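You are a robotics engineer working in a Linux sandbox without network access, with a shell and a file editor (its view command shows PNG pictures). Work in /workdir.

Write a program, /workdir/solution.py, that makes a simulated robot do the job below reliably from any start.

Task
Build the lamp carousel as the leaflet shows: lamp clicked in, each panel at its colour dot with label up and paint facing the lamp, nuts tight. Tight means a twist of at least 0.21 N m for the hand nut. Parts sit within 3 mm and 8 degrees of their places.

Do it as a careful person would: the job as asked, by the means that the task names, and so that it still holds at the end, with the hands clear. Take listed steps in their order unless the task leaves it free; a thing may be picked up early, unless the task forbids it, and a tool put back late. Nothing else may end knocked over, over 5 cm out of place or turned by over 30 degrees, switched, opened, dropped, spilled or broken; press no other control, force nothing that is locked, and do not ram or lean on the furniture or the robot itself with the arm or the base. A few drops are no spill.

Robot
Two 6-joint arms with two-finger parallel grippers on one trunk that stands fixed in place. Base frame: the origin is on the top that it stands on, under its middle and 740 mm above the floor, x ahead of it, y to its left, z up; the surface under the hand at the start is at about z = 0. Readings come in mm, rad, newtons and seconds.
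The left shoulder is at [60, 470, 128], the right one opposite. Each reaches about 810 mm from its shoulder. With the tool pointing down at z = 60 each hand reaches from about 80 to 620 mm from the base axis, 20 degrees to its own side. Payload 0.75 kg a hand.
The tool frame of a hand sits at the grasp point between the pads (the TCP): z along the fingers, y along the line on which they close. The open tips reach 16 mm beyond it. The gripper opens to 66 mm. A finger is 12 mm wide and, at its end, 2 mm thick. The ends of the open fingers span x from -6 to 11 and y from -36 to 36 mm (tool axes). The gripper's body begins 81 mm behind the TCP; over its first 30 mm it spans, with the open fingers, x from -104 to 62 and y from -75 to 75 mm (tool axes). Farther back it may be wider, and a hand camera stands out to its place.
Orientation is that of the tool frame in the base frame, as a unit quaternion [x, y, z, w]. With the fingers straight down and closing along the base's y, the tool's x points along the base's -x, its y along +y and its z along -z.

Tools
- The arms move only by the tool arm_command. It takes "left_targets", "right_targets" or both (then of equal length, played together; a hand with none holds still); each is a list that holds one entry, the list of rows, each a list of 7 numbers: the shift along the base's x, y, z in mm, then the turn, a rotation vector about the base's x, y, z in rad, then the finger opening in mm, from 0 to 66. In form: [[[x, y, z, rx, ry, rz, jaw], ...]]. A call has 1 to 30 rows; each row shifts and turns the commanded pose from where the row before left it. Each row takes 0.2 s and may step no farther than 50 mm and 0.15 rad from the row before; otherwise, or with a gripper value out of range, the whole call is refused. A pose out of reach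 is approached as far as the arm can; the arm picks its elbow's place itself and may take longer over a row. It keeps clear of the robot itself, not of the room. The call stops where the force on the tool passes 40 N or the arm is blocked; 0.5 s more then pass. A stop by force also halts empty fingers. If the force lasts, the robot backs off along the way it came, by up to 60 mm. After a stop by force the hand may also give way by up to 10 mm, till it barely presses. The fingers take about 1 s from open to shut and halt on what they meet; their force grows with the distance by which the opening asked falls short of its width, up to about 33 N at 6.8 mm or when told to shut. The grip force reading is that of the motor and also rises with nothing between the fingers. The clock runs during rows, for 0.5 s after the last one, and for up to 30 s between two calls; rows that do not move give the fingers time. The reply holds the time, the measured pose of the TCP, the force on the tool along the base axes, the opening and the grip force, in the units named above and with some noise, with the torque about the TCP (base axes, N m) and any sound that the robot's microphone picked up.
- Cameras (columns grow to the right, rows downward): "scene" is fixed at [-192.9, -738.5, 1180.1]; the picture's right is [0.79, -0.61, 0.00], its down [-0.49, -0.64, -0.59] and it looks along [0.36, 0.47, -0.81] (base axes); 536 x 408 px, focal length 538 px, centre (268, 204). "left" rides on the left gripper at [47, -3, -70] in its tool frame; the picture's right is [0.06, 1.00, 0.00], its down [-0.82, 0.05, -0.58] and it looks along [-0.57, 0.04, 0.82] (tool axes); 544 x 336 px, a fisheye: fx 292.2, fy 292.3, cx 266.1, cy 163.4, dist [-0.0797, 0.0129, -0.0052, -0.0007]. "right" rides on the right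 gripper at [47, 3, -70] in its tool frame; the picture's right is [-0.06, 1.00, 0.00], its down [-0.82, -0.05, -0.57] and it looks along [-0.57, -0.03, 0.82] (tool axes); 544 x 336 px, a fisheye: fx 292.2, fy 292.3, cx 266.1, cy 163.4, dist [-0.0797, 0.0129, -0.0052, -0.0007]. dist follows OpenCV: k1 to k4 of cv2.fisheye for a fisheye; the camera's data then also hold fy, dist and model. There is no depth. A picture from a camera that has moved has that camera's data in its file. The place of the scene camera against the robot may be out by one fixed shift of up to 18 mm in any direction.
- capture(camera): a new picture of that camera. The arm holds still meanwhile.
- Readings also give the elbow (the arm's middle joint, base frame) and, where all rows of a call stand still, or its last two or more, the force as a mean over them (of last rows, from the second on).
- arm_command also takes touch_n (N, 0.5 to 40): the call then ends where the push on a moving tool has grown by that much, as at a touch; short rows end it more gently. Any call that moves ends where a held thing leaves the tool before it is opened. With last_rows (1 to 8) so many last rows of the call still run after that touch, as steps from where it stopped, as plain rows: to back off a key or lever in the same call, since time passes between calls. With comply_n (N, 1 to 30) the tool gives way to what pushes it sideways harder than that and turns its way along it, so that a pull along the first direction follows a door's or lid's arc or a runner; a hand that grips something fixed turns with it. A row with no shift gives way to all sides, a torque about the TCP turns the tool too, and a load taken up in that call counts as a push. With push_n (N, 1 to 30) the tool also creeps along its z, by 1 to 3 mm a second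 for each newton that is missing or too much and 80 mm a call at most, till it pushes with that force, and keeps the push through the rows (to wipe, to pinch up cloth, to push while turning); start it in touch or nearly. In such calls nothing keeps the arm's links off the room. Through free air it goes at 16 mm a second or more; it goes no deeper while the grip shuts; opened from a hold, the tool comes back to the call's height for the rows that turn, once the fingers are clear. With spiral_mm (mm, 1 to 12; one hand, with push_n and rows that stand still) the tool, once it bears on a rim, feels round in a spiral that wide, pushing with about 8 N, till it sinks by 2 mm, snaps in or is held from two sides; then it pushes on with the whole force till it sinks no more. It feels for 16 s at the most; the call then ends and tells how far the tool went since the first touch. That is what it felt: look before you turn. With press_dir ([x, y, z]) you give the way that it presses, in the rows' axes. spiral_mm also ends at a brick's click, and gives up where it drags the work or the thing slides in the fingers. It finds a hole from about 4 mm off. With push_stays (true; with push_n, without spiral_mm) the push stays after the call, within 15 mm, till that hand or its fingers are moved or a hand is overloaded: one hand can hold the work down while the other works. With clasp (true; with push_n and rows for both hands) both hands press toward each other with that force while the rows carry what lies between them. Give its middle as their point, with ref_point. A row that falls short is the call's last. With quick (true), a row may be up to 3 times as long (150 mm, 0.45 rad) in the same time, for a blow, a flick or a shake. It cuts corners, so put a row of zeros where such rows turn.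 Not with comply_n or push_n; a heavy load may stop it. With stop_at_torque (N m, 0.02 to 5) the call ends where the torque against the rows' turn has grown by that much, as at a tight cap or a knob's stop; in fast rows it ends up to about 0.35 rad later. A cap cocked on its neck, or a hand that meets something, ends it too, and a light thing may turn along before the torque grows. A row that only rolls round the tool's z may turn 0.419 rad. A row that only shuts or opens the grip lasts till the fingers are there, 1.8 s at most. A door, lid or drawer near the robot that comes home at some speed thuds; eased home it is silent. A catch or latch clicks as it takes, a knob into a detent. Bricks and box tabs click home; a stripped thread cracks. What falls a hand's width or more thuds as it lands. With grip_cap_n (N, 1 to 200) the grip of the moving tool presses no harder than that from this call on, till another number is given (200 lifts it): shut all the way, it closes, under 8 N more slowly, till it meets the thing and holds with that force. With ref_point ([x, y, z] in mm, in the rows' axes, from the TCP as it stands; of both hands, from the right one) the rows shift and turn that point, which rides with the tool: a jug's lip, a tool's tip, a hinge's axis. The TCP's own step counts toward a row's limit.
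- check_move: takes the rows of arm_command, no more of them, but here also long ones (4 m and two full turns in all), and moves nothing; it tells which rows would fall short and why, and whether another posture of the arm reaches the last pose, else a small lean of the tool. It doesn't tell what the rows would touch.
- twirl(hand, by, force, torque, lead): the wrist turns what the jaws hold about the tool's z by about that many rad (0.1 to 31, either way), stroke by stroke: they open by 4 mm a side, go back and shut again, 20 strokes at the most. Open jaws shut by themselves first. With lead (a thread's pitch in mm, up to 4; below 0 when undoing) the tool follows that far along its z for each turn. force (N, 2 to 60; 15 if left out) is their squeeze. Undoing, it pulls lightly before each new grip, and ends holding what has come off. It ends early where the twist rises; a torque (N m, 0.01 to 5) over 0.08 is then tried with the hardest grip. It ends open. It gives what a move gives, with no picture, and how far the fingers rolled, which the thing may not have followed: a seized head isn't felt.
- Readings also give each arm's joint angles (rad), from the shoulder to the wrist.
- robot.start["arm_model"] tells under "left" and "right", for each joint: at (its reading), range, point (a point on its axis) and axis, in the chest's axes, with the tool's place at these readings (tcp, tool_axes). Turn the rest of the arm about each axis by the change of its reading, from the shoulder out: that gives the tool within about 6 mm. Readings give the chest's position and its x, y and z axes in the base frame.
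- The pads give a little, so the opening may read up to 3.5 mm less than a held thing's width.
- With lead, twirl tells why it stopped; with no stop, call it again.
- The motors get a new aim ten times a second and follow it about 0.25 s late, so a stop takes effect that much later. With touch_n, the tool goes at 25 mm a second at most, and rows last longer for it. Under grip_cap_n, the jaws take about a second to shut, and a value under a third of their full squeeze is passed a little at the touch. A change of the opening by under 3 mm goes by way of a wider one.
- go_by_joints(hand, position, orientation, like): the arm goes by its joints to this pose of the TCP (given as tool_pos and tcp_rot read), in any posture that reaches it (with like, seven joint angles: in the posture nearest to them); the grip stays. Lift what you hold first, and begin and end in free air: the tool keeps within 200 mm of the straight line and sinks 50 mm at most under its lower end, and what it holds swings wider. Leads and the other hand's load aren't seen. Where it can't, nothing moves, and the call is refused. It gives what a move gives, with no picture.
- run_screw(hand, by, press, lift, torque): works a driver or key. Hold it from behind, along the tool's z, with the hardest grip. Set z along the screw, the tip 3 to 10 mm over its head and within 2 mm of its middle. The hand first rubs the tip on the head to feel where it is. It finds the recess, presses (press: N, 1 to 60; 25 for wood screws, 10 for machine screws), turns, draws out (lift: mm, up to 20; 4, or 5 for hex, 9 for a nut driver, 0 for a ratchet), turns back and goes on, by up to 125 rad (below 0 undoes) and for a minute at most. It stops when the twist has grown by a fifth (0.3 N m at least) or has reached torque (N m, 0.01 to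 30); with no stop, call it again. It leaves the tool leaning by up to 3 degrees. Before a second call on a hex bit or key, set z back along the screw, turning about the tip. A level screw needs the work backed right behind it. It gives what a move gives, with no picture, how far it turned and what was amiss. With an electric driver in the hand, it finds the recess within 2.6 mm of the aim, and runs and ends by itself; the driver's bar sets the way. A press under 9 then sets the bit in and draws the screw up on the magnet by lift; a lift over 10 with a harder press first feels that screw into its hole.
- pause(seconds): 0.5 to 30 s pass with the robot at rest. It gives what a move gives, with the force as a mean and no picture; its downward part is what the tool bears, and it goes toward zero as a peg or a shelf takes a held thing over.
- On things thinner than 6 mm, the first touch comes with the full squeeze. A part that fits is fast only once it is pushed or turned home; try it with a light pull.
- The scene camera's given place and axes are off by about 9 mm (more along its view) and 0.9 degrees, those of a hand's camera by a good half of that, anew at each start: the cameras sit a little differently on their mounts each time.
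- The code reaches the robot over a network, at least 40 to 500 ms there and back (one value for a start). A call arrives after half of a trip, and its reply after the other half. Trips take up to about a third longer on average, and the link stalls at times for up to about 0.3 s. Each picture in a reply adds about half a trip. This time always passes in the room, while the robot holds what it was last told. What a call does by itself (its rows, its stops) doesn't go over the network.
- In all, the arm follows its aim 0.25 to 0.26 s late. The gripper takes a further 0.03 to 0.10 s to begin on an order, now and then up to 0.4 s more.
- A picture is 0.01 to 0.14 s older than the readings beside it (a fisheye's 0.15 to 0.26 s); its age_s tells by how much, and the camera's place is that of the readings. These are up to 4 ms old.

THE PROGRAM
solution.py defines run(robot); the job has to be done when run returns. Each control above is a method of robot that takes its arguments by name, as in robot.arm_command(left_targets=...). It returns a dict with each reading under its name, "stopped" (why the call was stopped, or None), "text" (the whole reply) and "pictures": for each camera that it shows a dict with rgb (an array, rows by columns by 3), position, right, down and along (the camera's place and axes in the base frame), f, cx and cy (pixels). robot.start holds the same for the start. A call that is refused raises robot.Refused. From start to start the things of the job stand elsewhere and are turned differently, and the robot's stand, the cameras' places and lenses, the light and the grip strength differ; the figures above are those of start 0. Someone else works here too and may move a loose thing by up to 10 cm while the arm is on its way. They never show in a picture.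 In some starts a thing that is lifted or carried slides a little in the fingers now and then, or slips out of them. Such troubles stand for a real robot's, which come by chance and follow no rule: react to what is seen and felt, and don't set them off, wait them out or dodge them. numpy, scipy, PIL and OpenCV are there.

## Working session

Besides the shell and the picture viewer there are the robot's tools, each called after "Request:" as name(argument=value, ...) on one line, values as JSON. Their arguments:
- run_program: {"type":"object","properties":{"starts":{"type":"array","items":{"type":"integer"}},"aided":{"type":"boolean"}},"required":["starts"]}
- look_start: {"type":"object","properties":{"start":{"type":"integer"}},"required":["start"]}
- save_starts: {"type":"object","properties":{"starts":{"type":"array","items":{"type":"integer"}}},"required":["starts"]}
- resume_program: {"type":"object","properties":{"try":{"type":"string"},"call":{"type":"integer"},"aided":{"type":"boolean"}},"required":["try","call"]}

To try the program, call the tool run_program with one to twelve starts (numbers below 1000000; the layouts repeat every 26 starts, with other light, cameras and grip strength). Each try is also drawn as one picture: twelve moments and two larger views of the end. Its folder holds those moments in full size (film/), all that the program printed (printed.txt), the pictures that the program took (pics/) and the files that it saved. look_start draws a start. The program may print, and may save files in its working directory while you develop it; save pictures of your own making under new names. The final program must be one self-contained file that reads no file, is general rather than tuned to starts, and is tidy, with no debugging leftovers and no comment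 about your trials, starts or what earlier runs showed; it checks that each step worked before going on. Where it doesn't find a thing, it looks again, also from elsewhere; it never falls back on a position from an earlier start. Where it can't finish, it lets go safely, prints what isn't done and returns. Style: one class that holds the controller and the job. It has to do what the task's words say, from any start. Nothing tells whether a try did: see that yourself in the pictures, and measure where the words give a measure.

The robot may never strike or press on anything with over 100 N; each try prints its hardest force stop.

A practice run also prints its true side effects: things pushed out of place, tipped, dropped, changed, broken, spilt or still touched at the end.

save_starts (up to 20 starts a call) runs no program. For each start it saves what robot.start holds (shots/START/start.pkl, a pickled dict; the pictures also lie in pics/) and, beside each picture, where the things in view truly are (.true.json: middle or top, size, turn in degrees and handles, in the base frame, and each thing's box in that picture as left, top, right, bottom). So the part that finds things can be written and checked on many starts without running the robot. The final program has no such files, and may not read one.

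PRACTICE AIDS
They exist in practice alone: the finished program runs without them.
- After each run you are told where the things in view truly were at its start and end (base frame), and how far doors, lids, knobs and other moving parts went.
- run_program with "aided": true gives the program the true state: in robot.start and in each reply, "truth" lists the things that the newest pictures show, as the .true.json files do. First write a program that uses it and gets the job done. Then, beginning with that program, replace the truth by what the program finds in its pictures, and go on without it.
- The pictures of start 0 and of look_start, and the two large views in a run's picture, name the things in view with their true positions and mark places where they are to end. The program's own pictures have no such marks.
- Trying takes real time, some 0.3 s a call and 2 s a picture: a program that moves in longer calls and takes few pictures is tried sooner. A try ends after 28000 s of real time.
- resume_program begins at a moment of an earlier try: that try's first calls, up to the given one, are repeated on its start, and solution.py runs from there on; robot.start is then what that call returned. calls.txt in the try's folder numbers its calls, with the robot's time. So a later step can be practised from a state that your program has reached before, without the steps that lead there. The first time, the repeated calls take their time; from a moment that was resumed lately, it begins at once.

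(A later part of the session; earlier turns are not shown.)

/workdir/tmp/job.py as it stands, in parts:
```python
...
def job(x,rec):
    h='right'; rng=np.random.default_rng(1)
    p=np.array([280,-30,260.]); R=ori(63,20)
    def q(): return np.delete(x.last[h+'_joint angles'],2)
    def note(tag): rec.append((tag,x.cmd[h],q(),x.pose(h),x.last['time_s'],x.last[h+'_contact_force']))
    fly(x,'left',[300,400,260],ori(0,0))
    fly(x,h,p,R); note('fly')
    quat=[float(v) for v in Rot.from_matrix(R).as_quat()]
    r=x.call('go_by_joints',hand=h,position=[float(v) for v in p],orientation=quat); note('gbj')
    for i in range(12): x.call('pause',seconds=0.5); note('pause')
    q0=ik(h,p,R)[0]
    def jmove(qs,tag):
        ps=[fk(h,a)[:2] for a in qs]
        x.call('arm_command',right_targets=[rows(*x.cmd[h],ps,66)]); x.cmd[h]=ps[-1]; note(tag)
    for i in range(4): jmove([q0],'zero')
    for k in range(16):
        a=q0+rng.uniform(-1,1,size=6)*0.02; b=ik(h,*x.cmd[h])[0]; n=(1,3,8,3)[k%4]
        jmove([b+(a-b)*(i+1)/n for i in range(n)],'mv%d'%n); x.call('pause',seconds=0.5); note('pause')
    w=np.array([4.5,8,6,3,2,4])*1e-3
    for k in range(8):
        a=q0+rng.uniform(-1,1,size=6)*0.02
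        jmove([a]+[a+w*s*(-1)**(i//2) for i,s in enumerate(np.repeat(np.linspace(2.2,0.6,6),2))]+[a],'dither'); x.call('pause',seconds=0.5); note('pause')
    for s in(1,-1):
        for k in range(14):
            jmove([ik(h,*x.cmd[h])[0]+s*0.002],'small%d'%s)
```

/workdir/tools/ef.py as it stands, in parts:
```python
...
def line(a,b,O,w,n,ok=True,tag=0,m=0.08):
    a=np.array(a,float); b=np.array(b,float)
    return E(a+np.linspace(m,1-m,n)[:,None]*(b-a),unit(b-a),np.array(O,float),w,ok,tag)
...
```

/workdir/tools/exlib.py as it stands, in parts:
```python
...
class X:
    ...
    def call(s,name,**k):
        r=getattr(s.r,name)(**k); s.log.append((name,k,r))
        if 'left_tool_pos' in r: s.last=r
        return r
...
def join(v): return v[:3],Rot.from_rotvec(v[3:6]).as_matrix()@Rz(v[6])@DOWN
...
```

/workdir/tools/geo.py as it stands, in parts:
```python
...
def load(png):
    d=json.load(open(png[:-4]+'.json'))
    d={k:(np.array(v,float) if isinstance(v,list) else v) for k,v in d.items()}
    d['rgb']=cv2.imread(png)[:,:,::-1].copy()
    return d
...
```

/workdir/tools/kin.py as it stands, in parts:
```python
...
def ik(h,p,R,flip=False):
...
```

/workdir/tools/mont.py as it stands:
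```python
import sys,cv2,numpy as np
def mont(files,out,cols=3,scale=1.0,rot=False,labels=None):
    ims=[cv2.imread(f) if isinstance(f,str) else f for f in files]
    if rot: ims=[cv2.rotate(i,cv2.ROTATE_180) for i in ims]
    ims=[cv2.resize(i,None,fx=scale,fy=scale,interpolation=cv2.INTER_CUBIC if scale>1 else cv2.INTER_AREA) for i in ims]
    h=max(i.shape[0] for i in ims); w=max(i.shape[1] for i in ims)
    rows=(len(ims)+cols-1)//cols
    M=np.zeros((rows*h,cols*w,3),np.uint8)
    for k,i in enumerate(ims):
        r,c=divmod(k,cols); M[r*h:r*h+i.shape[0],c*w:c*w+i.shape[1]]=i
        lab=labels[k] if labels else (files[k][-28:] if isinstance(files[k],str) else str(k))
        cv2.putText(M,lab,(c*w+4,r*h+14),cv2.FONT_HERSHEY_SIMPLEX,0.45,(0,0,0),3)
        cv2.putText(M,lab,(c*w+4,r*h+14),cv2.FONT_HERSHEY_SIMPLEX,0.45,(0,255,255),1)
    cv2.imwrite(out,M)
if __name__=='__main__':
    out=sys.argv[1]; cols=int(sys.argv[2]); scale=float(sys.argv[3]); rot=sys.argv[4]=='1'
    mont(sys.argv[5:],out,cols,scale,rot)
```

```bash
cd /workdir && cat > tmp/a.py <<'E'
import sys; sys.path.insert(0,'tools')
from kin import *; import pickle,glob
np.set_printoptions(precision=1,suppress=True,linewidth=200)
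rec=pickle.load(open(sorted(glob.glob('runs/*/rec.pkl'))[-1],'rb')); h='right'; prev=None
f=lambda a:' '.join('%4d'%v for v in np.round(1e3*a))
for tag,cmd,q,pose,t,F in rec:
    qc=ik(h,*cmd)[0]
    if prev is None: prev=qc,q
    print('%-7s'%tag,'dcmd',f(qc-prev[0]),'|dq',f(q-prev[1]),'|lag',f(qc-q),'|',cmd[0]-pose[0],t); prev=qc,q
E
python3 tmp/a.py
```

```text
fly     dcmd    0    0    0    0    0    0 |dq    0    0    0    0    0    0 |lag   10   14  -33  -15   12    6 | [-0.3  5.2  4.9] 5.8
gbj     dcmd    0    0    0    0    0    0 |dq    3   20  -14   -9   11    0 |lag    7   -6  -19   -6    1    6 | [-0.7  2.5  8.7] 6.7
pause   dcmd    0    0    0    0    0    0 |dq    0    0   -2    0    0    0 |lag    7   -6  -17   -6    1    6 | [-0.7  2.4  8.6] 7.9
pause   dcmd    0    0    0    0    0    0 |dq    2    0    0    0    0    0 |lag    5   -6  -17   -6    1    6 | [-0.6  2.3  8.6] 9.1
pause   dcmd    0    0    0    0    0    0 |dq    0    0    0    0    0    0 |lag    5   -6  -17   -6    1    6 | [-0.6  2.2  8.6] 10.3
pause   dcmd    0    0    0    0    0    0 |dq    0    0    0    0    0    0 |lag    5   -6  -17   -6    1    6 | [-0.6  2.1  8.6] 11.5
pause   dcmd    0    0    0    0    0    0 |dq    0    0    0    0    0    0 |lag    5   -6  -17   -6    1    6 | [-0.6  2.   8.6] 12.7
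pause   dcmd    0    0    0    0    0    0 |dq    0    0   -2    0    0    0 |lag    5   -6  -15   -6    1    6 | [-0.5  1.8  8.5] 13.8
pause   dcmd    0    0    0    0    0    0 |dq    0    0    0    0    0    0 |lag    5   -6  -15   -6    1    6 | [-0.5  1.7  8.5] 15.0
pause   dcmd    0    0    0    0    0    0 |dq    0    1    0    0    0    0 |lag    5   -7  -15   -6    1    6 | [-0.4  1.6  8.5] 16.2
pause   dcmd    0    0    0    0    0    0 |dq    0    0    0    0    0    0 |lag    5   -7  -15   -6    1    6 | [-0.4  1.6  8.5] 17.4
pause   dcmd    0    0    0    0    0    0 |dq    0    0    0    0    0    0 |lag    5   -7  -15   -6    1    6 | [-0.4  1.5  8.5] 18.6
pause   dcmd    0    0    0    0    0    0 |dq    0    0    0    0    0    0 |lag    5   -7  -15   -6    1    6 | [-0.4  1.4  8.5] 19.8
pause   dcmd    0    0    0    0    0    0 |dq    0    0    0    0    0    0 |lag    5   -7  -15   -6    1    6 | [-0.4  1.4  8.6] 21.0
zero    dcmd    0    0    0    0    0    0 |dq    0    0    0    0    0    0 |lag    5   -7  -15   -6    1    6 | [-0.4  1.3  8.6] 21.9
zero    dcmd    0    0    0    0    0    0 |dq    0    0    0    0    0    0 |lag    5   -7  -15   -6    1    6 | [-0.3  1.3  8.6] 22.8
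zero    dcmd    0    0    0    0    0    0 |dq    0    0   -2    0    0    0 |lag    5   -7  -13   -6    1    6 | [-0.3  1.3  8.6] 23.7
zero    dcmd    0    0    0    0    0    0 |dq    0    0    0    0    0    0 |lag    5   -7  -13   -6    1    6 | [-0.3  1.2  8.7] 24.6
mv1     dcmd    0   18  -14   18   -8   -3 |dq    4   18   -8    4   -5    2 |lag    2   -7  -19    8   -1    1 | [-1.5  3.4 10.2] 25.5
pause   dcmd    0    0    0    0    0    0 |dq    0    3   -4    3    0    0 |lag    2  -10  -15    5   -1    1 | [-1.   2.1 10.6] 26.7
mv3     dcmd   13  -22   16  -37   18    5 |dq    7   -1    9  -22   15    0 |lag    7  -30   -8  -10    2    5 | [-3.1 -1.8 17.3] 28.0
pause   dcmd    0    0    0    0    0    0 |dq    0   -2    0    0    0    0 |lag    7  -28   -8  -10    2    5 | [-2.9 -1.7 17.2] 29.2
mv8     dcmd  -20   15  -10   17  -25   -5 |dq   -7    0   -3    5  -17    0 |lag   -5  -13  -15    2   -6    0 | [ 3.   0.6 12.3] 31.5
pause   dcmd    0    0    0    0    0    0 |dq    0    0   -2    0    0    0 |lag   -5  -13  -13    2   -6    0 | [ 2.9  0.5 12.1] 32.8
mv3     dcmd   -5  -21   18   -7   14   23 |dq   -6  -11   15   -7    3   19 |lag   -4  -23  -10    2    5    4 | [ 1.  -3.1 15.5] 34.1
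pause   dcmd    0    0    0    0    0    0 |dq    0    0    2    0    0    0 |lag   -4  -23  -12    2    5    4 | [ 1.  -2.8 15.4] 35.3
mv1     dcmd   30   18   -8    0  -13    0 |dq   28    0    0   -3   -7    6 |lag   -2   -5  -21    5   -1   -2 | [1.1 2.7 9.9] 36.2
pause   dcmd    0    0    0    0    0    0 |dq    0    0   -2    0    0    0 |lag   -2   -5  -19    5   -1   -2 | [1.2 2.5 9.8] 37.4
mv3     dcmd  -18  -24    3   20   18   -2 |dq  -19   -1    0   26   11   -4 |lag   -1  -28  -15   -1    6    0 | [-0.6 -2.1 18.9] 38.7
pause   dcmd    0    0    0    0    0    0 |dq    0    0    0    0    0   -2 |lag   -1  -28  -15   -1    6    2 | [-0.6 -2.1 18.6] 39.9
mv8     dcmd  -19   17   -7  -29    1   -3 |dq  -16   -2   -8  -25   12   -3 |lag   -4   -9  -14   -5   -5    2 | [ 3.2  0.1 10.2] 42.2
pause   dcmd    0    0    0    0    0    0 |dq   -1    0   -2    0    0    0 |lag   -3   -9  -12   -5   -5    2 | [ 2.9  0.2 10. ] 43.4
mv3     dcmd   22  -11   15   18   -5   -4 |dq   17    2   10   13  -10    0 |lag    2  -22   -7    0    0   -2 | [-1.8 -0.9 13.1] 44.7
pause   dcmd    0    0    0    0    0    0 |dq    0    0    2    1    0    0 |lag    2  -22   -9   -1    0   -2 | [-1.5 -0.9 13.4] 45.9
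mv1     dcmd  -18   22   -6   11  -13    2 |dq  -10    8    0    5   -9    0 |lag   -6   -8  -15    5   -4    0 | [2.8 0.9 9.8] 46.8
pause   dcmd    0    0    0    0    0    0 |dq    0    0   -2    0    0    0 |lag   -6   -8  -13    5   -4    0 | [2.6 0.7 9.7] 48.0
mv3     dcmd    2  -30    7    3   27  -13 |dq    0   -5    0    7   24  -11 |lag   -4  -32   -6    1    0   -2 | [ 0.1 -3.3 17.8] 49.3
pause   dcmd    0    0    0    0    0    0 |dq    0   -2    0    0    0    0 |lag   -4  -30   -6    1    0   -2 | [ 0.1 -3.1 17.6] 50.5
mv8     dcmd    3   -3   -8   -6   -2   -8 |dq    0   -5   -3   -5    4   -5 |lag   -1  -28  -11    1   -6   -5 | [-0.4 -0.7 19. ] 52.8
pause   dcmd    0    0    0    0    0    0 |dq    0    0    0    0    0    0 |lag   -1  -28  -11    1   -6   -5 | [-0.5 -0.7 18.6] 54.0
mv3     dcmd   -2   25    6   10  -27    8 |dq    0    0    5    5  -32    0 |lag   -3   -3  -10    5   -2    3 | [0.7 1.3 5.8] 55.3
pause   dcmd    0    0    0    0    0    0 |dq    0    0    0    0    0    0 |lag   -3   -3  -10    5   -2    3 | [0.7 1.3 6. ] 56.5
mv1     dcmd   27   -9   -9  -38   21   17 |dq   21    0    0  -33   18   18 |lag    3  -12  -19    1    1    3 | [-1.   1.6 12.9] 57.5
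pause   dcmd    0    0    0    0    0    0 |dq    0    0   -2    2    5    0 |lag    3  -12  -17   -1   -4    3 | [-0.7  2.1 12.5] 58.7
mv3     dcmd   -3   19    3    9    4  -28 |dq    0   12    0    2    4  -14 |lag    0   -5  -14    6   -4  -12 | [-0.4  2.3  8.4] 60.0
pause   dcmd    0    0    0    0    0    0 |dq    0    0    0    0    0    0 |lag    0   -5  -14    6   -4  -12 | [-0.4  2.2  8.4] 61.2
mv8     dcmd    0  -33    7   -3  -16    4 |dq    1   -8   -1    0  -13   -2 |lag    0  -30   -6    2   -7   -5 | [-1.4 -1.4 17. ] 63.5
pause   dcmd    0    0    0    0    0    0 |dq    0    0    0    0    0   -2 |lag    0  -30   -6    2   -7   -3 | [-1.3 -1.3 16.8] 64.7
mv3     dcmd   -6    5  -17   -6   -5    4 |dq    0   -2   -9   -4   -3    0 |lag   -6  -23  -14    0   -8    1 | [ 2.9 -0.9 17.6] 66.0
pause   dcmd    0    0    0    0    0    0 |dq   -1    0   -2    0    0    0 |lag   -5  -23  -12    0   -8    1 | [ 2.8 -0.9 17.2] 67.2
dither  dcmd  -23   18   -1   29   16    0 |dq  -27    9    0   28    9    4 |lag   -1  -14  -13    1   -1   -3 | [ 1.  -0.2 12. ] 70.7
pause   dcmd    0    0    0    0    0    0 |dq    0    0   -3    0    5   -2 |lag   -1  -14  -10    1   -6   -1 | [ 1.2  0.3 11. ] 71.9
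dither  dcmd   30    0   17  -15   -4   -9 |dq   30    3   14  -10   -7   -9 |lag   -1  -17   -7   -4   -4   -1 | [ 0.7 -0.8 11.8] 75.4
pause   dcmd    0    0    0    0    0    0 |dq    0    0    0    0    0    0 |lag   -1  -17   -7   -4   -4   -1 | [ 0.7 -0.7 11.7] 76.6
dither  dcmd    5  -16  -22  -11  -11   23 |dq    7   -9  -21  -16  -16   23 |lag   -3  -24   -8    1    1   -2 | [ 0.2 -2.4 14.4] 80.1
pause   dcmd    0    0    0    0    0    0 |dq    0   -1    0    0    0    0 |lag   -3  -23   -8    1    1   -2 | [ 0.2 -2.3 14.4] 81.3
dither  dcmd  -12   -5    5   14   16  -12 |dq  -19  -18   15   18   19  -16 |lag    4   -9  -18   -3   -2    2 | [-0.8  1.7 11.6] 84.8
pause   dcmd    0    0    0    0    0    0 |dq    0    2   -1    0   -1    0 |lag    4  -11  -17   -3   -1    2 | [-0.8  1.6 11.5] 86.0
dither  dcmd   -4   28   14   -2   -9   -4 |dq    0   42    8   -2  -14    0 |lag    0  -25  -11   -3    4   -1 | [-0.6 -2.  16.2] 89.5
pause   dcmd    0    0    0    0    0    0 |dq    0    0    0    0    3    0 |lag    0  -25  -11   -3    1   -1 | [-0.  -1.1 16.2] 90.7
dither  dcmd  -19  -25  -18   -2   -5    8 |dq  -19  -33  -26   -4    0    4 |lag    0  -18   -3   -2   -4    3 | [-0.8 -0.9 10.4] 94.2
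pause   dcmd    0    0    0    0    0    0 |dq    0    0    2    0    0    0 |lag    0  -18   -5   -2   -4    3 | [-0.9 -0.9 10.4] 95.4
dither  dcmd   34   23   20   18   11   14 |dq   36   31   21   14    9   17 |lag   -2  -26   -6    2   -2    0 | [ 0.1 -2.1 15.2] 98.9
pause   dcmd    0    0    0    0    0    0 |dq    0    0    0    0    0    0 |lag   -2  -26   -6    2   -2    0 | [-0.  -2.1 15.1] 100.1
dither  dcmd  -11  -11  -29  -11  -15  -31 |dq  -12  -10  -30   -5  -11  -29 |lag   -1  -27   -4   -4   -6   -3 | [ 0.2 -1.9 14.3] 103.6
pause   dcmd    0    0    0    0    0    0 |dq    0   -2    0    0    0    0 |lag   -1  -25   -4   -4   -6   -3 | [ 0.2 -1.8 14.2] 104.8
small1  dcmd    2    2    2    2    2    2 |dq    0    0    0   -2    2    0 |lag    1  -23   -2    0   -6   -1 | [-1.  -1.1 12.8] 105.7
small1  dcmd    2    2    2    2    2    2 |dq    0    0    6    0   -3    0 |lag    3  -21   -6    2   -1    1 | [-2.2 -0.9 12.8] 106.6
small1  dcmd    2    2    2    2    2    2 |dq    0    0    1    4    8    0 |lag    5  -19   -5    0   -7    3 | [-2.1  0.6 11.5] 107.5
small1  dcmd    2    2    2    2    2    2 |dq    2    0    0    0   -3    1 |lag    5  -17   -3    2   -2    4 | [-3.6  0.1  9.3] 108.4
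small1  dcmd    2    2    2    2    2    2 |dq    0    0    4    3   -2    4 |lag    7  -15   -5    1    2    2 | [-3.8  0.3  8.7] 109.3
small1  dcmd    2    2    2    2    2    2 |dq    3    0    3    4    9    1 |lag    6  -13   -6   -1   -5    3 | [-2.4  1.3  8.8] 110.2
small1  dcmd    2    2    2    2    2    2 |dq    4    0    0    0   -2    4 |lag    4  -11   -4    1   -1    1 | [-2.5  0.6  6.9] 111.1
small1  dcmd    2    2    2    2    2    2 |dq    0    3    4    5    2    2 |lag    6  -12   -6   -2   -1    1 | [-2.6  1.   7.7] 112.0
small1  dcmd    2    2    2    2    2    2 |dq    3    4    0   -4    7    1 |lag    5  -14   -4    4   -6    2 | [-2.1  1.1  7.9] 112.9
small1  dcmd    2    2    2    2    2    2 |dq    2    0    0    6   -2    0 |lag    5  -12   -2    0   -2    4 | [-2.9  0.8  6.5] 113.8
small1  dcmd    2    2    2    2    2    2 |dq    2    0    5    3   -2    2 |lag    5  -10   -5   -1    2    4 | [-3.   0.5  6.4] 114.7
small1  dcmd    2    2    2    2    2    2 |dq    7    0    5   -2    0    7 |lag    0   -8   -8    3    4   -1 | [-0.9 -0.1  7.3] 115.6
small1  dcmd    2    2    2    2    2    2 |dq    0    3    2    6    6    0 |lag    2   -9   -8   -1    0    1 | [-0.9  0.4  7.3] 116.6
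small1  dcmd    2    2    2    2    2    2 |dq    1    2    0    0   -2    2 |lag    3   -9   -6    1    4    1 | [-1.7 -0.3  6.7] 117.5
small-1 dcmd   -2   -2   -2   -2   -2   -2 |dq    0    2    3    0    3    0 |lag    1  -13  -11   -1   -1   -1 | [ 0.4  0.6 10.3] 118.4
small-1 dcmd   -2   -2   -2   -2   -2   -2 |dq    0    0   -1    0    2    0 |lag   -1  -15  -12   -3   -5   -3 | [ 1.8  0.6 12.1] 119.3
small-1 dcmd   -2   -2   -2   -2   -2   -2 |dq    0    0    0    0   -3    0 |lag   -3  -17  -14   -5   -4   -5 | [ 2.7 -0.5 13.5] 120.2
small-1 dcmd   -2   -2   -2   -2   -2   -2 |dq   -1    0    0   -2   -2   -4 |lag   -4  -19  -16   -5   -4   -3 | [ 2.6 -0.3 15. ] 121.1
small-1 dcmd   -2   -2   -2   -2   -2   -2 |dq   -2    0   -2   -7   -9    0 |lag   -4  -21  -16    0    3   -5 | [ 1.8 -1.2 16.1] 122.0
small-1 dcmd   -2   -2   -2   -2   -2   -2 |dq    0    0   -4    0    2   -1 |lag   -6  -23  -14   -2   -1   -6 | [ 2.7 -1.5 16.6] 122.9
small-1 dcmd   -2   -2   -2   -2   -2   -2 |dq   -5    0   -6    0    5   -4 |lag   -3  -25  -10   -4   -8   -4 | [ 1.9 -0.9 16.2] 123.8
small-1 dcmd   -2   -2   -2   -2   -2   -2 |dq    0    0    0    0   -7   -2 |lag   -5  -27  -12   -6   -3   -4 | [ 2.4 -2.4 17.4] 124.7
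small-1 dcmd   -2   -2   -2   -2   -2   -2 |dq   -2    0    0   -7   -2   -3 |lag   -5  -29  -14   -1   -3   -3 | [ 1.9 -1.7 18.9] 125.6
small-1 dcmd   -2   -2   -2   -2   -2   -2 |dq   -4    0   -2   -2  -10   -2 |lag   -3  -31  -14   -1    5   -3 | [ 1.  -3.2 19.5] 126.5
small-1 dcmd   -2   -2   -2   -2   -2   -2 |dq   -3   -2    0    0    5   -3 |lag   -2  -31  -16   -3   -2   -2 | [ 1.3 -1.7 21.5] 127.4
small-1 dcmd   -2   -2   -2   -2   -2   -2 |dq   -3    0    0    0   -2   -4 |lag   -1  -33  -18   -5   -2    0 | [ 1.  -1.7 22.6] 128.3
small-1 dcmd   -2   -2   -2   -2   -2   -2 |dq    0    0  -11   -5    2    0 |lag   -3  -35   -9   -2   -6   -2 | [ 0.5 -2.3 20.8] 129.2
small-1 dcmd   -2   -2   -2   -2   -2   -2 |dq    0   -2    0   -2   -3    0 |lag   -5  -35  -11   -2   -5   -4 | [ 1.2 -2.6 21.5] 130.1
```

```bash
cd /workdir && cat > tmp/a.py <<'E'
import sys; sys.path.insert(0,'tools')
from kin import *; import pickle,glob
np.set_printoptions(precision=1,suppress=True,linewidth=200)
rec=pickle.load(open(sorted(glob.glob('runs/*/rec.pkl'))[-1],'rb')); h='right'; prev=None
f=lambda a:' '.join('%6.1f'%v for v in 1e3*a)
for tag,cmd,q,pose,t,F in rec[-28:]:
    Q=Rot.from_matrix(cmd[1]); M=Rot.from_matrix(pose[1]); qi=ik(h,*pose)[0]
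    print(cmd[0],pose[0],'cq',f(Q.as_quat()),'mq',f(M.as_quat()),'q',f(qi%0.1))
E
python3 tmp/a.py; cat runs/010_start10/calls.txt | tail -3 | cut -c1-400
```

```text
[277.3 -24.  265.2] [278.3 -22.9 252.4] cq -522.8  832.2   97.0  157.1 mq -523.9  834.8   89.0  144.0 q   17.0   54.9   91.1   99.0   55.5   96.2
[275.9 -23.8 263.3] [278.1 -22.9 250.5] cq -523.1  832.7   96.6  153.9 mq -524.0  834.9   89.0  143.0 q   16.9   54.9   97.0    0.1   51.2   96.1
[274.5 -23.5 261.4] [276.6 -24.1 249.9] cq -523.3  833.2   96.2  150.7 mq -523.9  835.8   88.0  139.0 q   17.8   54.0   98.6    2.2   58.6   97.9
[273.1 -23.3 259.5] [276.7 -23.4 250.2] cq -523.6  833.7   95.7  147.5 mq -523.0  836.0   89.0  140.0 q   18.1   54.5   97.4    2.4   56.3   99.9
[271.7 -23.  257.7] [275.5 -23.3 249. ] cq -523.8  834.1   95.3  144.2 mq -522.7  836.6   90.0  136.9 q   18.5   55.5   99.1    7.0   57.9    1.2
[270.2 -22.8 255.8] [272.6 -24.1 247. ] cq -524.0  834.6   94.8  141.0 mq -523.3  837.4   88.0  131.1 q   22.4   56.2    2.3    8.8   66.1    5.0
[268.8 -22.6 254. ] [271.3 -23.2 247.1] cq -524.3  835.0   94.4  137.8 mq -523.1  837.2   89.0  132.0 q   25.7   55.1    4.0    8.3   62.7    8.4
[267.4 -22.4 252.2] [270.  -23.4 244.5] cq -524.5  835.5   93.9  134.6 mq -523.0  838.1   89.0  127.0 q   25.9   57.7    7.3   13.6   65.4    9.3
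[265.9 -22.3 250.3] [268.  -23.4 242.4] cq -524.7  835.9   93.4  131.4 mq -524.2  838.3   86.0  123.0 q   30.3   61.1    7.3   11.7   71.9   12.1
[264.5 -22.1 248.5] [267.4 -22.9 242. ] cq -524.9  836.3   92.9  128.2 mq -524.1  838.2   88.0  122.0 q   30.0   61.4    8.5   16.3   70.1   11.5
[263.1 -21.9 246.7] [266.1 -22.4 240.3] cq -525.1  836.7   92.3  124.9 mq -525.0  837.9   89.0  120.0 q   31.3   62.2   12.6   20.0   67.6   10.9
[261.6 -21.8 244.9] [262.5 -21.7 237.6] cq -525.3  837.1   91.8  121.7 mq -525.2  838.3   88.0  117.0 q   38.8   62.4   20.1   19.4   65.8   18.3
[260.2 -21.6 243.1] [261.1 -22.  235.8] cq -525.5  837.6   91.2  118.5 mq -525.1  839.1   87.0  112.0 q   39.8   65.7   19.5   22.8   72.6   20.2
[258.7 -21.5 241.3] [260.4 -21.2 234.6] cq -525.7  838.0   90.7  115.3 mq -525.8  838.7   87.0  112.0 q   41.9   67.1   21.5   22.5   69.4   20.6
[260.2 -21.6 243.1] [259.8 -22.2 232.8] cq -525.5  837.6   91.2  118.5 mq -526.1  839.2   85.0  108.0 q   41.7   68.7   23.5   23.6   74.5   20.3
[261.6 -21.8 244.9] [259.8 -22.4 232.8] cq -525.3  837.1   91.8  121.7 mq -525.8  839.7   83.0  108.0 q   43.1   69.8   21.5   19.7   77.8   23.1
[263.1 -21.9 246.7] [260.4 -21.4 233.2] cq -525.1  836.7   92.3  124.9 mq -526.0  839.0   85.0  110.0 q   42.2   70.1   20.8   21.2   72.6   21.0
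[264.5 -22.1 248.5] [261.9 -21.8 233.5] cq -524.9  836.3   92.9  128.2 mq -526.0  838.9   85.0  111.0 q   39.2   69.9   20.3   21.0   71.6   18.0
[265.9 -22.3 250.3] [264.1 -21.1 234.2] cq -524.7  835.9   93.4  131.4 mq -524.9  838.9   84.0  117.0 q   39.1   69.3   20.4   12.4   63.1   20.1
[267.4 -22.4 252.2] [264.7 -20.9 235.6] cq -524.5  835.5   93.9  134.6 mq -525.3  838.4   85.0  118.1 q   37.8   69.2   16.5   13.6   64.1   17.6
[268.8 -22.6 254. ] [266.9 -21.7 237.8] cq -524.3  835.0   94.4  137.8 mq -525.1  838.2   85.0  120.0 q   33.4   68.2   11.2   12.6   67.2   13.3
[270.2 -22.8 255.8] [267.8 -20.4 238.4] cq -524.0  834.6   94.8  141.0 mq -524.9  837.8   87.0  123.0 q   32.7   69.1    9.4   13.0   61.0   12.6
[271.7 -23.  257.7] [269.8 -21.3 238.8] cq -523.8  834.1   95.3  144.2 mq -526.0  836.9   84.0  126.0 q   31.3   67.9   10.0    5.4   59.7    8.8
[273.1 -23.3 259.5] [272.1 -20.1 240. ] cq -523.6  833.7   95.7  147.5 mq -525.3  836.4   87.0  130.1 q   27.4   68.6    7.2    7.3   51.6    5.4
[274.5 -23.5 261.4] [273.2 -21.8 239.9] cq -523.3  833.2   96.2  150.7 mq -525.0  837.0   85.0  129.0 q   24.5   67.5    8.2    5.7   55.7    3.8
[275.9 -23.8 263.3] [274.9 -22.1 240.7] cq -523.1  832.7   96.6  153.9 mq -525.3  836.5   85.0  131.1 q   21.6   66.9    7.2    4.6   53.8   99.8
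[277.3 -24.  265.2] [276.8 -21.7 244.4] cq -522.8  832.2   97.0  157.1 mq -524.9  835.9   85.0  136.0 q   20.5   66.6   97.0   99.6   55.9   99.0
[278.7 -24.3 267. ] [277.5 -21.7 245.5] cq -522.5  831.7   97.4  160.4 mq -525.2  835.3   85.0  139.0 q   20.4   64.2   97.9   96.6   52.1   98.0
93 128.3 s arm_command
94 129.2 s arm_command
95 130.1 s arm_command
```

```bash
cd /workdir && cat > tmp/a.py <<'E'
import sys; sys.path.insert(0,'tools')
from kin import *; import pickle,glob
np.set_printoptions(precision=2,suppress=True,linewidth=200)
rec=pickle.load(open(sorted(glob.glob('runs/*/rec.pkl'))[-1],'rb')); h='right'
rec=rec[-28:]
Q=np.array([r[2] for r in rec]); Qc=np.array([ik(h,*r[1])[0] for r in rec])
def test(name,f):
    Qr=np.array([ik(h,*f(*r[1]))[0] for r in rec]); d=Qr-Qc; l=Q-Qc
    dd=np.diff(d,axis=0); dl=np.diff(l,axis=0)
    print(name,[round(np.corrcoef(dd[:,j],dl[:,j])[0,1],2) for j in range(6)],1e3*d.std(0))
for st in (0.01,0.005,0.002,np.radians(1),np.radians(.5)):
    r=lambda v:np.round(v/st)*st
    test('rotvec %.4f'%st,lambda p,R:(p,Rot.from_rotvec(r(Rot.from_matrix(R).as_rotvec())).as_matrix()))
    test('quat %.4f'%st,lambda p,R:(p,Rot.from_quat(r(Rot.from_matrix(R).as_quat())).as_matrix()))
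    test('rpy %.4f'%st,lambda p,R:(p,Rot.from_euler('xyz',r(Rot.from_matrix(R).as_euler('xyz'))).as_matrix()))
for st in (1,2,.5): test('pos',lambda p,R:(np.round(p/st)*st,R))
print(1e3*(Q-Qc).std(0))
E
python3 tmp/a.py
```

```text
rotvec 0.0100 [np.float64(0.17), np.float64(0.04), np.float64(0.22), np.float64(-0.07), np.float64(-0.17), np.float64(0.22)] [1.19 1.95 3.36 3.01 3.99 2.45]
quat 0.0100 [np.float64(0.09), np.float64(-0.1), np.float64(-0.6), np.float64(-0.1), np.float64(-0.09), np.float64(-0.08)] [ 3.18  5.06  8.75  8.05 10.36  8.6 ]
rpy 0.0100 [np.float64(-0.24), np.float64(0.06), np.float64(0.23), np.float64(-0.39), np.float64(-0.11), np.float64(-0.34)] [1.31 2.2  3.8  3.3  4.51 3.43]
rotvec 0.0050 [np.float64(-0.19), np.float64(-0.13), np.float64(-0.33), np.float64(-0.14), np.float64(0.01), np.float64(-0.29)] [0.6  1.06 1.83 1.5  2.18 1.17]
quat 0.0050 [np.float64(-0.2), np.float64(0.1), np.float64(0.14), np.float64(-0.3), np.float64(-0.13), np.float64(-0.32)] [1.11 2.43 4.21 2.8  4.98 2.82]
rpy 0.0050 [np.float64(0.01), np.float64(0.01), np.float64(-0.0), np.float64(0.06), np.float64(0.24), np.float64(0.13)] [0.7  1.08 1.87 1.78 2.21 1.78]
rotvec 0.0020 [np.float64(-0.07), np.float64(-0.11), np.float64(-0.33), np.float64(-0.12), np.float64(-0.26), np.float64(-0.16)] [0.21 0.45 0.77 0.53 0.91 0.53]
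quat 0.0020 [np.float64(0.05), np.float64(-0.17), np.float64(-0.16), np.float64(-0.07), np.float64(0.17), np.float64(0.08)] [0.63 0.76 1.31 1.58 1.56 1.54]
rpy 0.0020 [np.float64(-0.09), np.float64(-0.23), np.float64(-0.07), np.float64(-0.12), np.float64(-0.01), np.float64(-0.06)] [0.32 0.46 0.78 0.8  0.93 0.91]
rotvec 0.0175 [np.float64(0.06), np.float64(-0.19), np.float64(-0.36), np.float64(-0.1), np.float64(-0.19), np.float64(-0.22)] [1.93 3.46 5.97 4.88 7.08 4.21]
quat 0.0175 [np.float64(-0.05), np.float64(0.04), np.float64(0.23), np.float64(0.48), np.float64(-0.21), np.float64(0.19)] [ 4.72  8.75 15.18 11.97 17.92  5.01]
rpy 0.0175 [np.float64(-0.31), np.float64(0.01), np.float64(0.3), np.float64(0.06), np.float64(-0.03), np.float64(-0.2)] [2.4  3.82 6.59 6.06 7.83 4.36]
rotvec 0.0087 [np.float64(-0.11), np.float64(0.07), np.float64(-0.06), np.float64(-0.16), np.float64(-0.08), np.float64(-0.13)] [1.22 1.74 2.99 3.08 3.56 2.05]
quat 0.0087 [np.float64(-0.16), np.float64(-0.07), np.float64(0.14), np.float64(0.07), np.float64(-0.02), np.float64(-0.21)] [2.29 3.12 5.4  5.77 6.41 4.37]
rpy 0.0087 [np.float64(0.02), np.float64(0.02), np.float64(0.01), np.float64(-0.05), np.float64(0.16), np.float64(0.12)] [1.26 1.95 3.38 3.2  4.01 3.41]
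pos [np.float64(0.08), np.float64(0.13), np.float64(0.02), np.float64(-0.15), np.float64(-0.37), np.float64(0.09)] [0.75 0.94 1.77 0.26 1.08 0.76]
pos [np.float64(-0.04), np.float64(0.16), np.float64(0.05), np.float64(-0.14), np.float64(0.06), np.float64(-0.16)] [1.43 1.6  2.63 0.49 1.9  1.45]
pos [np.float64(-0.06), np.float64(-0.02), np.float64(0.23), np.float64(-0.31), np.float64(0.12), np.float64(-0.17)] [0.3  0.53 0.76 0.1  0.46 0.3 ]
[4.08 8.3  4.72 2.45 3.45 2.96]
```

```bash
cd /workdir && python3 - <<'E'
s=open('tmp/job.py').read()
i=s.index("    for i in range(12): x.call('pause'")
s=s[:i]+'''    def step(d,w,tag,n=1):
        x.call('arm_command',right_targets=[[[*map(float,np.array(d)/n),*map(float,np.array(w)/n),66.]]*n]); x.cmd[h]=(x.cmd[h][0]+d,Rot.from_rotvec(w).as_matrix()@x.cmd[h][1]); note(tag)
    for i in range(16): step([0,0,-2.],[0,0,0],'z')
    for i in range(14): step([.7,0,0],[0,0,0],'x')
    for i in range(14): step([0,0,0],[0.002,0,0],'rx')
    for i in range(14): step([0,0,0],[0,0,0.002],'rz')
    for i in range(8): step([0,0,0],[0,0,0],'0')
    for i in range(10): step([0,0,-2.],[0,0,0],'z4',4)
'''
open('tmp/job.py','w').write(s)
E
cat tools/kin.py tools/exlib.py tmp/job.py > solution.py; cat > tmp/a.py <<'E'
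import sys; sys.path.insert(0,'tools')
from kin import *; import pickle,glob
np.set_printoptions(precision=1,suppress=True,linewidth=200)
rec=pickle.load(open(sorted(glob.glob('runs/*/rec.pkl'))[-1],'rb')); h='right'; prev=None
f=lambda a:' '.join('%3d'%v for v in np.round(1e3*a))
for tag,cmd,q,pose,t,F in rec:
    qc=ik(h,*cmd)[0]
    print('%-3s'%tag,'lag',f(qc-q),'|',cmd[0]-pose[0],f(Rot.from_matrix(cmd[1]@pose[1].T).as_rotvec()))
E
```

```text
(no output)
```

Request:
run_program(starts=[10], aided=true)

```text
start 10: the program ran to its end; ended at 81 s after 79 calls; force stops 0; side effects: none; picture: runs/011_start10/film.png
truly, at the start (base frame, mm): carousel base middle [285.0, 0.0, 77.0], turned -90.0 degrees; red exposure panel middle [210.0, 282.0, 68.0], turned -68.0 degrees; yellow exposure panel middle [116.0, 311.0, 68.0], turned -68.0 degrees; blue exposure panel middle [162.0, 196.0, 68.0], turned -68.0 degrees; orange exposure panel middle [233.0, 225.0, 68.0], turned -68.0 degrees; green exposure panel middle [143.0, 255.0, 68.0], turned -68.0 degrees; purple exposure panel middle [186.0, 339.0, 68.0], turned -68.0 degrees; narrow filter tube middle [458.0, -107.0, 57.0], turned -32.0 degrees; wide filter tube middle [278.0, -231.0, 57.0], turned 157.0 degrees; filter lid middle [297.0, -370.0, 9.0], turned -53.0 degrees; spacer tube middle [423.0, -257.0, 67.0], turned -111.0 degrees; spacer tube middle [404.0, -306.0, 67.0], turned -111.0 degrees; spacer tube middle [386.0, -354.0, 67.0], turned -111.0 degrees; top ring middle [435.0, 285.0, 17.0], turned -89.0 degrees; xenon lamp middle [441.0, -208.0, 69.0], turned -111.0 degrees; hand nut middle [257.0, -155.0, 8.0], turned -57.0 degrees
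truly, at the end (base frame, mm): carousel base middle [285.0, 0.0, 77.0], turned -90.0 degrees; red exposure panel middle [210.0, 282.0, 68.0], turned -68.0 degrees; yellow exposure panel middle [116.0, 311.0, 68.0], turned -68.0 degrees; blue exposure panel middle [162.0, 196.0, 68.0], turned -68.0 degrees; orange exposure panel middle [233.0, 225.0, 68.0], turned -68.0 degrees; green exposure panel middle [143.0, 255.0, 68.0], turned -68.0 degrees; purple exposure panel middle [186.0, 339.0, 68.0], turned -68.0 degrees; narrow filter tube middle [458.0, -107.0, 57.0], turned -32.0 degrees; wide filter tube middle [278.0, -231.0, 57.0], turned 157.0 degrees; filter lid middle [297.0, -370.0, 9.0], turned -53.0 degrees; spacer tube middle [423.0, -257.0, 67.0], turned -111.0 degrees; spacer tube middle [404.0, -306.0, 67.0], turned -111.0 degrees; spacer tube middle [386.0, -354.0, 67.0], turned -111.0 degrees; top ring middle [435.0, 285.0, 17.0], turned -89.0 degrees; xenon lamp middle [441.0, -208.0, 69.0], turned -111.0 degrees; hand nut middle [257.0, -155.0, 8.0], turned -57.0 degrees
```

```bash
cd /workdir && python3 tmp/a.py
```

```text
fly lag  10  12 -31 -15   8   4 | [-0.5  5.1  4.5]   1 -17   7
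gbj lag   5  -6 -19  -5  -1   4 | [-0.9  2.5  9.9]  20 -15   4
z   lag   5 -10  -9  -5  -6   4 | [-1.1  1.9  8.5]  18 -16   2
z   lag   5 -11  -1  -5  -6   4 | [-1.7  0.7  6.3]  14 -13   2
z   lag   5 -12  -2  -5  -4   4 | [-1.6  0.4  6.7]  13 -12   3
z   lag   5 -12  -2  -5  -2   2 | [-1.9  0.4  7.6]  16 -12   3
z   lag   5 -13  -3  -5  -4   4 | [-1.7  0.2  8.2]  16 -12   3
z   lag   5 -14  -2  -5  -2   2 | [-1.7  0.   8.4]  16 -12   3
z   lag   5 -15   0  -5  -4   2 | [-1.9 -0.2  7.4]  13 -12   3
z   lag   5 -15  -5  -5  -3   2 | [-1.5  0.3 10. ]  20 -14   3
z   lag   5 -16  -1  -5  -6   2 | [-1.4  0.4  8.9]  19 -13   3
z   lag   5 -16  -2  -5  -4   2 | [-1.6 -0.1  9.5]  19 -13   3
z   lag   5 -17  -5  -5  -3   2 | [-1.5  0.1 10.9]  20 -14   3
z   lag   5 -17  -7  -5  -1   2 | [-1.5  0.  11. ]  20 -14   3
z   lag   5 -18  -3  -5  -3   2 | [-1.5  0.   9.9]  19 -13   3
z   lag   3 -18  -2  -5  -3   2 | [-1.4 -0.3 10.1]  19 -13   3
z   lag   3 -18  -1  -5  -3   2 | [-1.5 -0.2  9.7]  19 -13   3
z   lag   3 -18  -6  -5  -2   2 | [-1.4  0.2 11.8]  22 -15   3
x   lag   2 -17 -10  -5  -1   1 | [-0.7  0.3 11.9]  22 -15   3
x   lag   0 -16 -11  -4  -1  -1 | [ 0.   0.3 12. ]  22 -15   3
x   lag  -1 -15 -13  -4   0  -2 | [ 0.8  0.3 12. ]  22 -15   3
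x   lag  -3 -14 -15  -3   0  -2 | [ 1.4  0.3 11.9]  22 -15   3
x   lag  -4 -13 -16  -3   1  -1 | [ 2.1  0.4 11.9]  23 -14  -2
x   lag  -5 -12 -18  -2   1  -3 | [ 2.7  0.3 11.9]  23 -14  -2
x   lag  -3 -10 -20  -1   2  -4 | [ 2.4  0.8 11.8]  22 -13  -1
x   lag  -4  -9 -19  -1   2  -5 | [ 3.   0.8 11.7]  22 -13  -1
x   lag  -3  -8 -17  -1   0  -3 | [ 2.7  1.4 10.6]  22 -13  -1
x   lag  -4  -7 -19  -1   0  -4 | [ 3.3  1.3 10.5]  22 -13  -1
x   lag  -4  -6 -20   0   1  -3 | [ 3.2  1.5 10.4]  22 -13  -1
x   lag  -5  -9 -14   0  -3  -4 | [3.4 0.6 9.3]  19 -12  -1
x   lag  -4  -7 -16  -1  -2  -2 | [2.9 1.3 9. ]  19 -12  -1
x   lag  -3  -6 -15  -1  -2   0 | [2.4 1.7 9. ]  19 -12  -1
rx  lag  -2 -10 -11   0  -5  -1 | [ 2.   1.2 10. ]  24 -13  -1
rx  lag  -2 -12  -9   1  -7  -1 | [1.9 1.2 9.9]  26 -13  -1
rx  lag  -2 -15  -5   2 -10  -2 | [1.8 1.1 9.8]  28 -13  -1
rx  lag  -3 -16  -3   3 -13  -2 | [1.7 1.  9.7]  30 -13  -1
rx  lag  -3 -17  -1   5  -2  -2 | [ 0.5 -1.3  9.1]  18  -7  -1
rx  lag  -4 -19   2   6  -5  -3 | [ 0.5 -1.2  9.2]  20  -7  -1
rx  lag  -4 -20   4   7  -8  -3 | [ 0.5 -1.2  9.3]  25  -7  -1
rx  lag  -2 -21  -1  -1  -4  -2 | [ 0.9 -1.7 11.2]  21 -14   1
rx  lag  -3 -22   1   0  -6  -2 | [ 0.9 -1.6 11.3]  23 -14   1
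rx  lag  -3 -23  -3   1  -8  -3 | [ 0.9 -1.1 12.4]  28 -14   1
rx  lag  -4 -25  -1   2 -11  -3 | [ 1.  -1.  12.7]  30 -14   1
rx  lag  -4 -24  -6   3  -2  -4 | [ 1.1 -1.6 14.8]  29 -14   0
rx  lag  -4 -25  -4   4  -5  -4 | [ 1.1 -1.5 14.7]  31 -14   0
rx  lag  -5 -26  -2   5  -8  -4 | [ 1.1 -1.5 14.7]  33 -14   0
rz  lag  -5 -26  -2   6  -8  -7 | [ 1.1 -1.4 14.7]  33 -14   2
rz  lag  -6 -26  -2   7  -8  -9 | [ 1.  -1.3 14.7]  33 -14   4
rz  lag  -6 -26  -4   6  -4  -3 | [ 1.  -1.9 14.8]  33 -11   0
rz  lag  -6 -26  -4   7  -4  -5 | [ 1.  -1.8 14.8]  33 -11   2
rz  lag  -7 -26  -5   8  -4  -8 | [ 1.1 -1.7 14.8]  33 -11   4
rz  lag  -7 -26  -5   9  -4 -10 | [ 1.  -1.7 14.8]  33 -11   6
rz  lag  -6 -24  -5  10  -4 -12 | [ 1.  -1.6 14.8]  31 -11   6
rz  lag  -1 -24  -7  -3   2   0 | [ 0.1 -1.4 14.7]  26 -16   1
rz  lag  -1 -24  -9  -2   2  -3 | [ 0.1 -1.4 14.8]  26 -16   3
rz  lag  -1 -24  -9  -1   2  -5 | [ 0.1 -1.3 14.8]  26 -16   5
rz  lag  -2 -24  -9  -1   2  -8 | [ 0.1 -1.2 14.8]  26 -16   7
rz  lag  -2 -24  -9  -1  -7  -1 | [ 1.2  0.2 15.2]  33 -20  -1
rz  lag  -2 -24  -9   0  -9  -4 | [ 1.2  0.2 15. ]  33 -20   1
rz  lag  -2 -24  -7   1  -9  -6 | [ 1.2  0.2 14.8]  33 -20   3
0   lag  -2 -24  -7   1  -9  -6 | [ 1.1  0.2 14.7]  33 -20   3
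0   lag  -2 -24  -7   1  -9  -6 | [ 1.3  0.1 14.8]  33 -20   3
0   lag  -2 -23  -7   1  -9  -6 | [ 1.3  0.1 14.7]  32 -18   4
0   lag  -2 -23  -7   1  -9  -6 | [ 1.2  0.1 14.6]  32 -18   4
0   lag  -2 -23  -7   1  -9  -6 | [ 1.2  0.1 14.6]  32 -18   4
0   lag  -2 -23  -7   1  -9  -6 | [ 1.2  0.1 14.5]  32 -18   4
0   lag  -2 -23  -7   1  -9  -6 | [ 1.2  0.1 14.4]  32 -18   4
0   lag  -2 -23  -7   1  -9  -6 | [ 1.1  0.2 14.3]  32 -18   4
z4  lag  -2 -23   0   1 -10  -7 | [ 0.7 -0.4 12.1]  26 -17   5
z4  lag  -2 -23   4   1 -11  -7 | [ 0.2 -0.9 10.8]  26 -17   5
z4  lag  -2 -23  -1   1 -12  -7 | [ 0.5 -0.2 11.8]  26 -17   5
z4  lag  -2 -23  -1   2 -11  -5 | [ 0.3 -0.2 11.7]  26 -17   5
z4  lag  -2 -23   3   0 -12  -6 | [ 0.3 -0.3 10.8]  26 -17   5
z4  lag  -2 -21   0   0  -9  -6 | [ 0.4 -0.3 11.5]  26 -17   5
z4  lag  -2 -21  -1   0 -10  -4 | [ 0.2  0.  11.1]  26 -17   5
z4  lag  -2 -20   1   0 -11  -4 | [ 0.4  0.  10.5]  26 -17   5
z4  lag   0 -20   1   0 -10  -4 | [ 0.1  0.  10.3]  25 -16   5
z4  lag   0 -20  -6   0  -5  -5 | [ 0.5  0.5 12.7]  28 -16   5
```

```bash
cd /workdir && cat > tmp/a.py <<'E'
import sys; sys.path.insert(0,'tools')
from kin import *; import pickle,glob
np.set_printoptions(precision=2,suppress=True,linewidth=200)
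h='right'
A=pickle.load(open('runs/010_start10/rec.pkl','rb'))[-28:]; B=pickle.load(open('runs/011_start10/rec.pkl','rb'))[31:60]
def prep(rec):
    C=Rot.from_matrix([r[1][1] for r in rec]); M=Rot.from_matrix([r[3][1] for r in rec]); return C,np.diff((M*C.inv()).as_rotvec(),axis=0)
D=[prep(A),prep(B)]
rng=np.random.default_rng(0)
P={'rotvec':(lambda C:C.as_rotvec(),Rot.from_rotvec),'quat':(lambda C:C.as_quat(),Rot.from_quat),'rpy':(lambda C:C.as_euler('xyz'),lambda v:Rot.from_euler('xyz',v)),'XYZ':(lambda C:C.as_euler('XYZ'),lambda v:Rot.from_euler('XYZ',v))}
for name,(f,g) in P.items():
  for st in ((0.01,0.02,np.radians(.5),np.radians(1)) if name!='quat' else (0.005,0.01)):
    out=[]
    for C,dl in D:
        v=f(C); best=(-1,)
        for o in rng.uniform(0,st,(600,v.shape[1])):
            d=np.diff((g(np.round((v+o)/st)*st-o)*C.inv()).as_rotvec(),axis=0); c=np.corrcoef(d.ravel(),dl.ravel())[0,1]
            if c>best[0]: best=(c,o/st)
        out.append(best)
    print(name,round(st,4),[(round(c,2),o) for c,o in out])
C,dl=D[1]; M=Rot.from_matrix([r[3][1] for r in B]); print(np.round(1e3*(M[1:]*M[:-1].inv()).as_rotvec()).astype(int).tolist())
E
python3 tmp/a.py
```

```text
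rotvec 0.01 [(np.float64(0.41), array([0.63, 0.55, 0.39])), (np.float64(0.5), array([0.11, 0.43, 0.69]))]
rotvec 0.02 [(np.float64(0.3), array([0.83, 0.07, 0.92])), (np.float64(0.52), array([0.32, 0.99, 0.66]))]
rotvec 0.0087 [(np.float64(0.26), array([0.44, 0.6 , 0.37])), (np.float64(0.36), array([0.09, 0.65, 0.46]))]
rotvec 0.0175 [(np.float64(0.34), array([0.96, 0.63, 0.95])), (np.float64(0.42), array([0.18, 0.4 , 0.9 ]))]
quat 0.005 [(np.float64(0.25), array([0.9 , 0.12, 0.76, 0.23])), (np.float64(0.44), array([0.46, 0.48, 0.54, 0.39]))]
quat 0.01 [(np.float64(0.29), array([0.55, 0.65, 0.28, 0.39])), (np.float64(0.56), array([0.98, 0.54, 0.02, 0.44]))]
rpy 0.01 [(np.float64(0.35), array([0.29, 0.3 , 0.8 ])), (np.float64(0.48), array([0.05, 0.72, 0.95]))]
rpy 0.02 [(np.float64(0.3), array([0.4 , 0.05, 0.29])), (np.float64(0.63), array([0.77, 0.68, 0.06]))]
rpy 0.0087 [(np.float64(0.47), array([0.75, 0.12, 0.84])), (np.float64(0.65), array([0.36, 0.52, 0.38]))]
rpy 0.0175 [(np.float64(0.33), array([0.12, 0.73, 0.57])), (np.float64(0.73), array([0.94, 0.06, 0.47]))]
XYZ 0.01 [(np.float64(0.27), array([0.88, 0.78, 0.99])), (np.float64(0.39), array([0.31, 0.4 , 0.23]))]
XYZ 0.02 [(np.float64(0.32), array([0.13, 0.64, 0.13])), (np.float64(0.48), array([0.4 , 0.95, 0.71]))]
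XYZ 0.0087 [(np.float64(0.27), array([0.95, 0.58, 0.31])), (np.float64(0.46), array([0.84, 0.5 , 0.88]))]
XYZ 0.0175 [(np.float64(0.36), array([0.03, 0.53, 0.09])), (np.float64(0.51), array([0.64, 0.88, 0.17]))]
[[-3, 1, 0], [0, 0, 0], [0, 0, 0], [0, 0, 0], [13, -6, -1], [0, 0, 0], [-3, 1, 0], [6, 6, -1], [0, 0, 0], [-3, 1, 0], [0, 0, 0], [3, -1, 0], [0, 0, 0], [0, 0, 0], [0, 0, 0], [0, 0, 0], [1, -3, 7], [0, 0, 0], [0, 0, 0], [0, 0, 0], [1, 1, 2], [5, 5, 7], [0, 0, 0], [0, 0, 0], [0, 0, 0], [-7, 4, 9], [0, 0, 0], [0, 0, 0]]
```

```bash
cd /workdir
cat > tmp/a.py <<'E'
import sys; sys.path.insert(0,'tools')
from mont import mont; import pickle,cv2,numpy as np
log=pickle.load(open('runs/007_start10/log.pkl','rb')); ims=[]
for n,k,r in log:
    if n!='capture': last=r; continue
    h=k['camera']
    if abs(last[h+'_tool_pos'][1])>360 and h=='right':
        im=cv2.resize((255*(r['pictures'][h]['rgb'][:,:,::-1]/255)**0.6).astype(np.uint8),None,fx=1.5,fy=1.5)
        for u in range(0,544,50): cv2.putText(im,str(u),(int(u*1.5),500),0,0.4,(0,255,255),1); cv2.line(im,(int(u*1.5),0),(int(u*1.5),504),(0,90,90),1)
        for v in range(0,336,50): cv2.putText(im,str(v),(0,int(v*1.5)),0,0.4,(0,255,255),1); cv2.line(im,(0,int(v*1.5)),(816,int(v*1.5)),(0,90,90),1)
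        ims.append(im); print(last[h+'_width'])
mont(ims[:4],'tmp/m.png',2)
E
python3 tmp/a.py
```

```text
45.2
19.8
0.0
65.7
```

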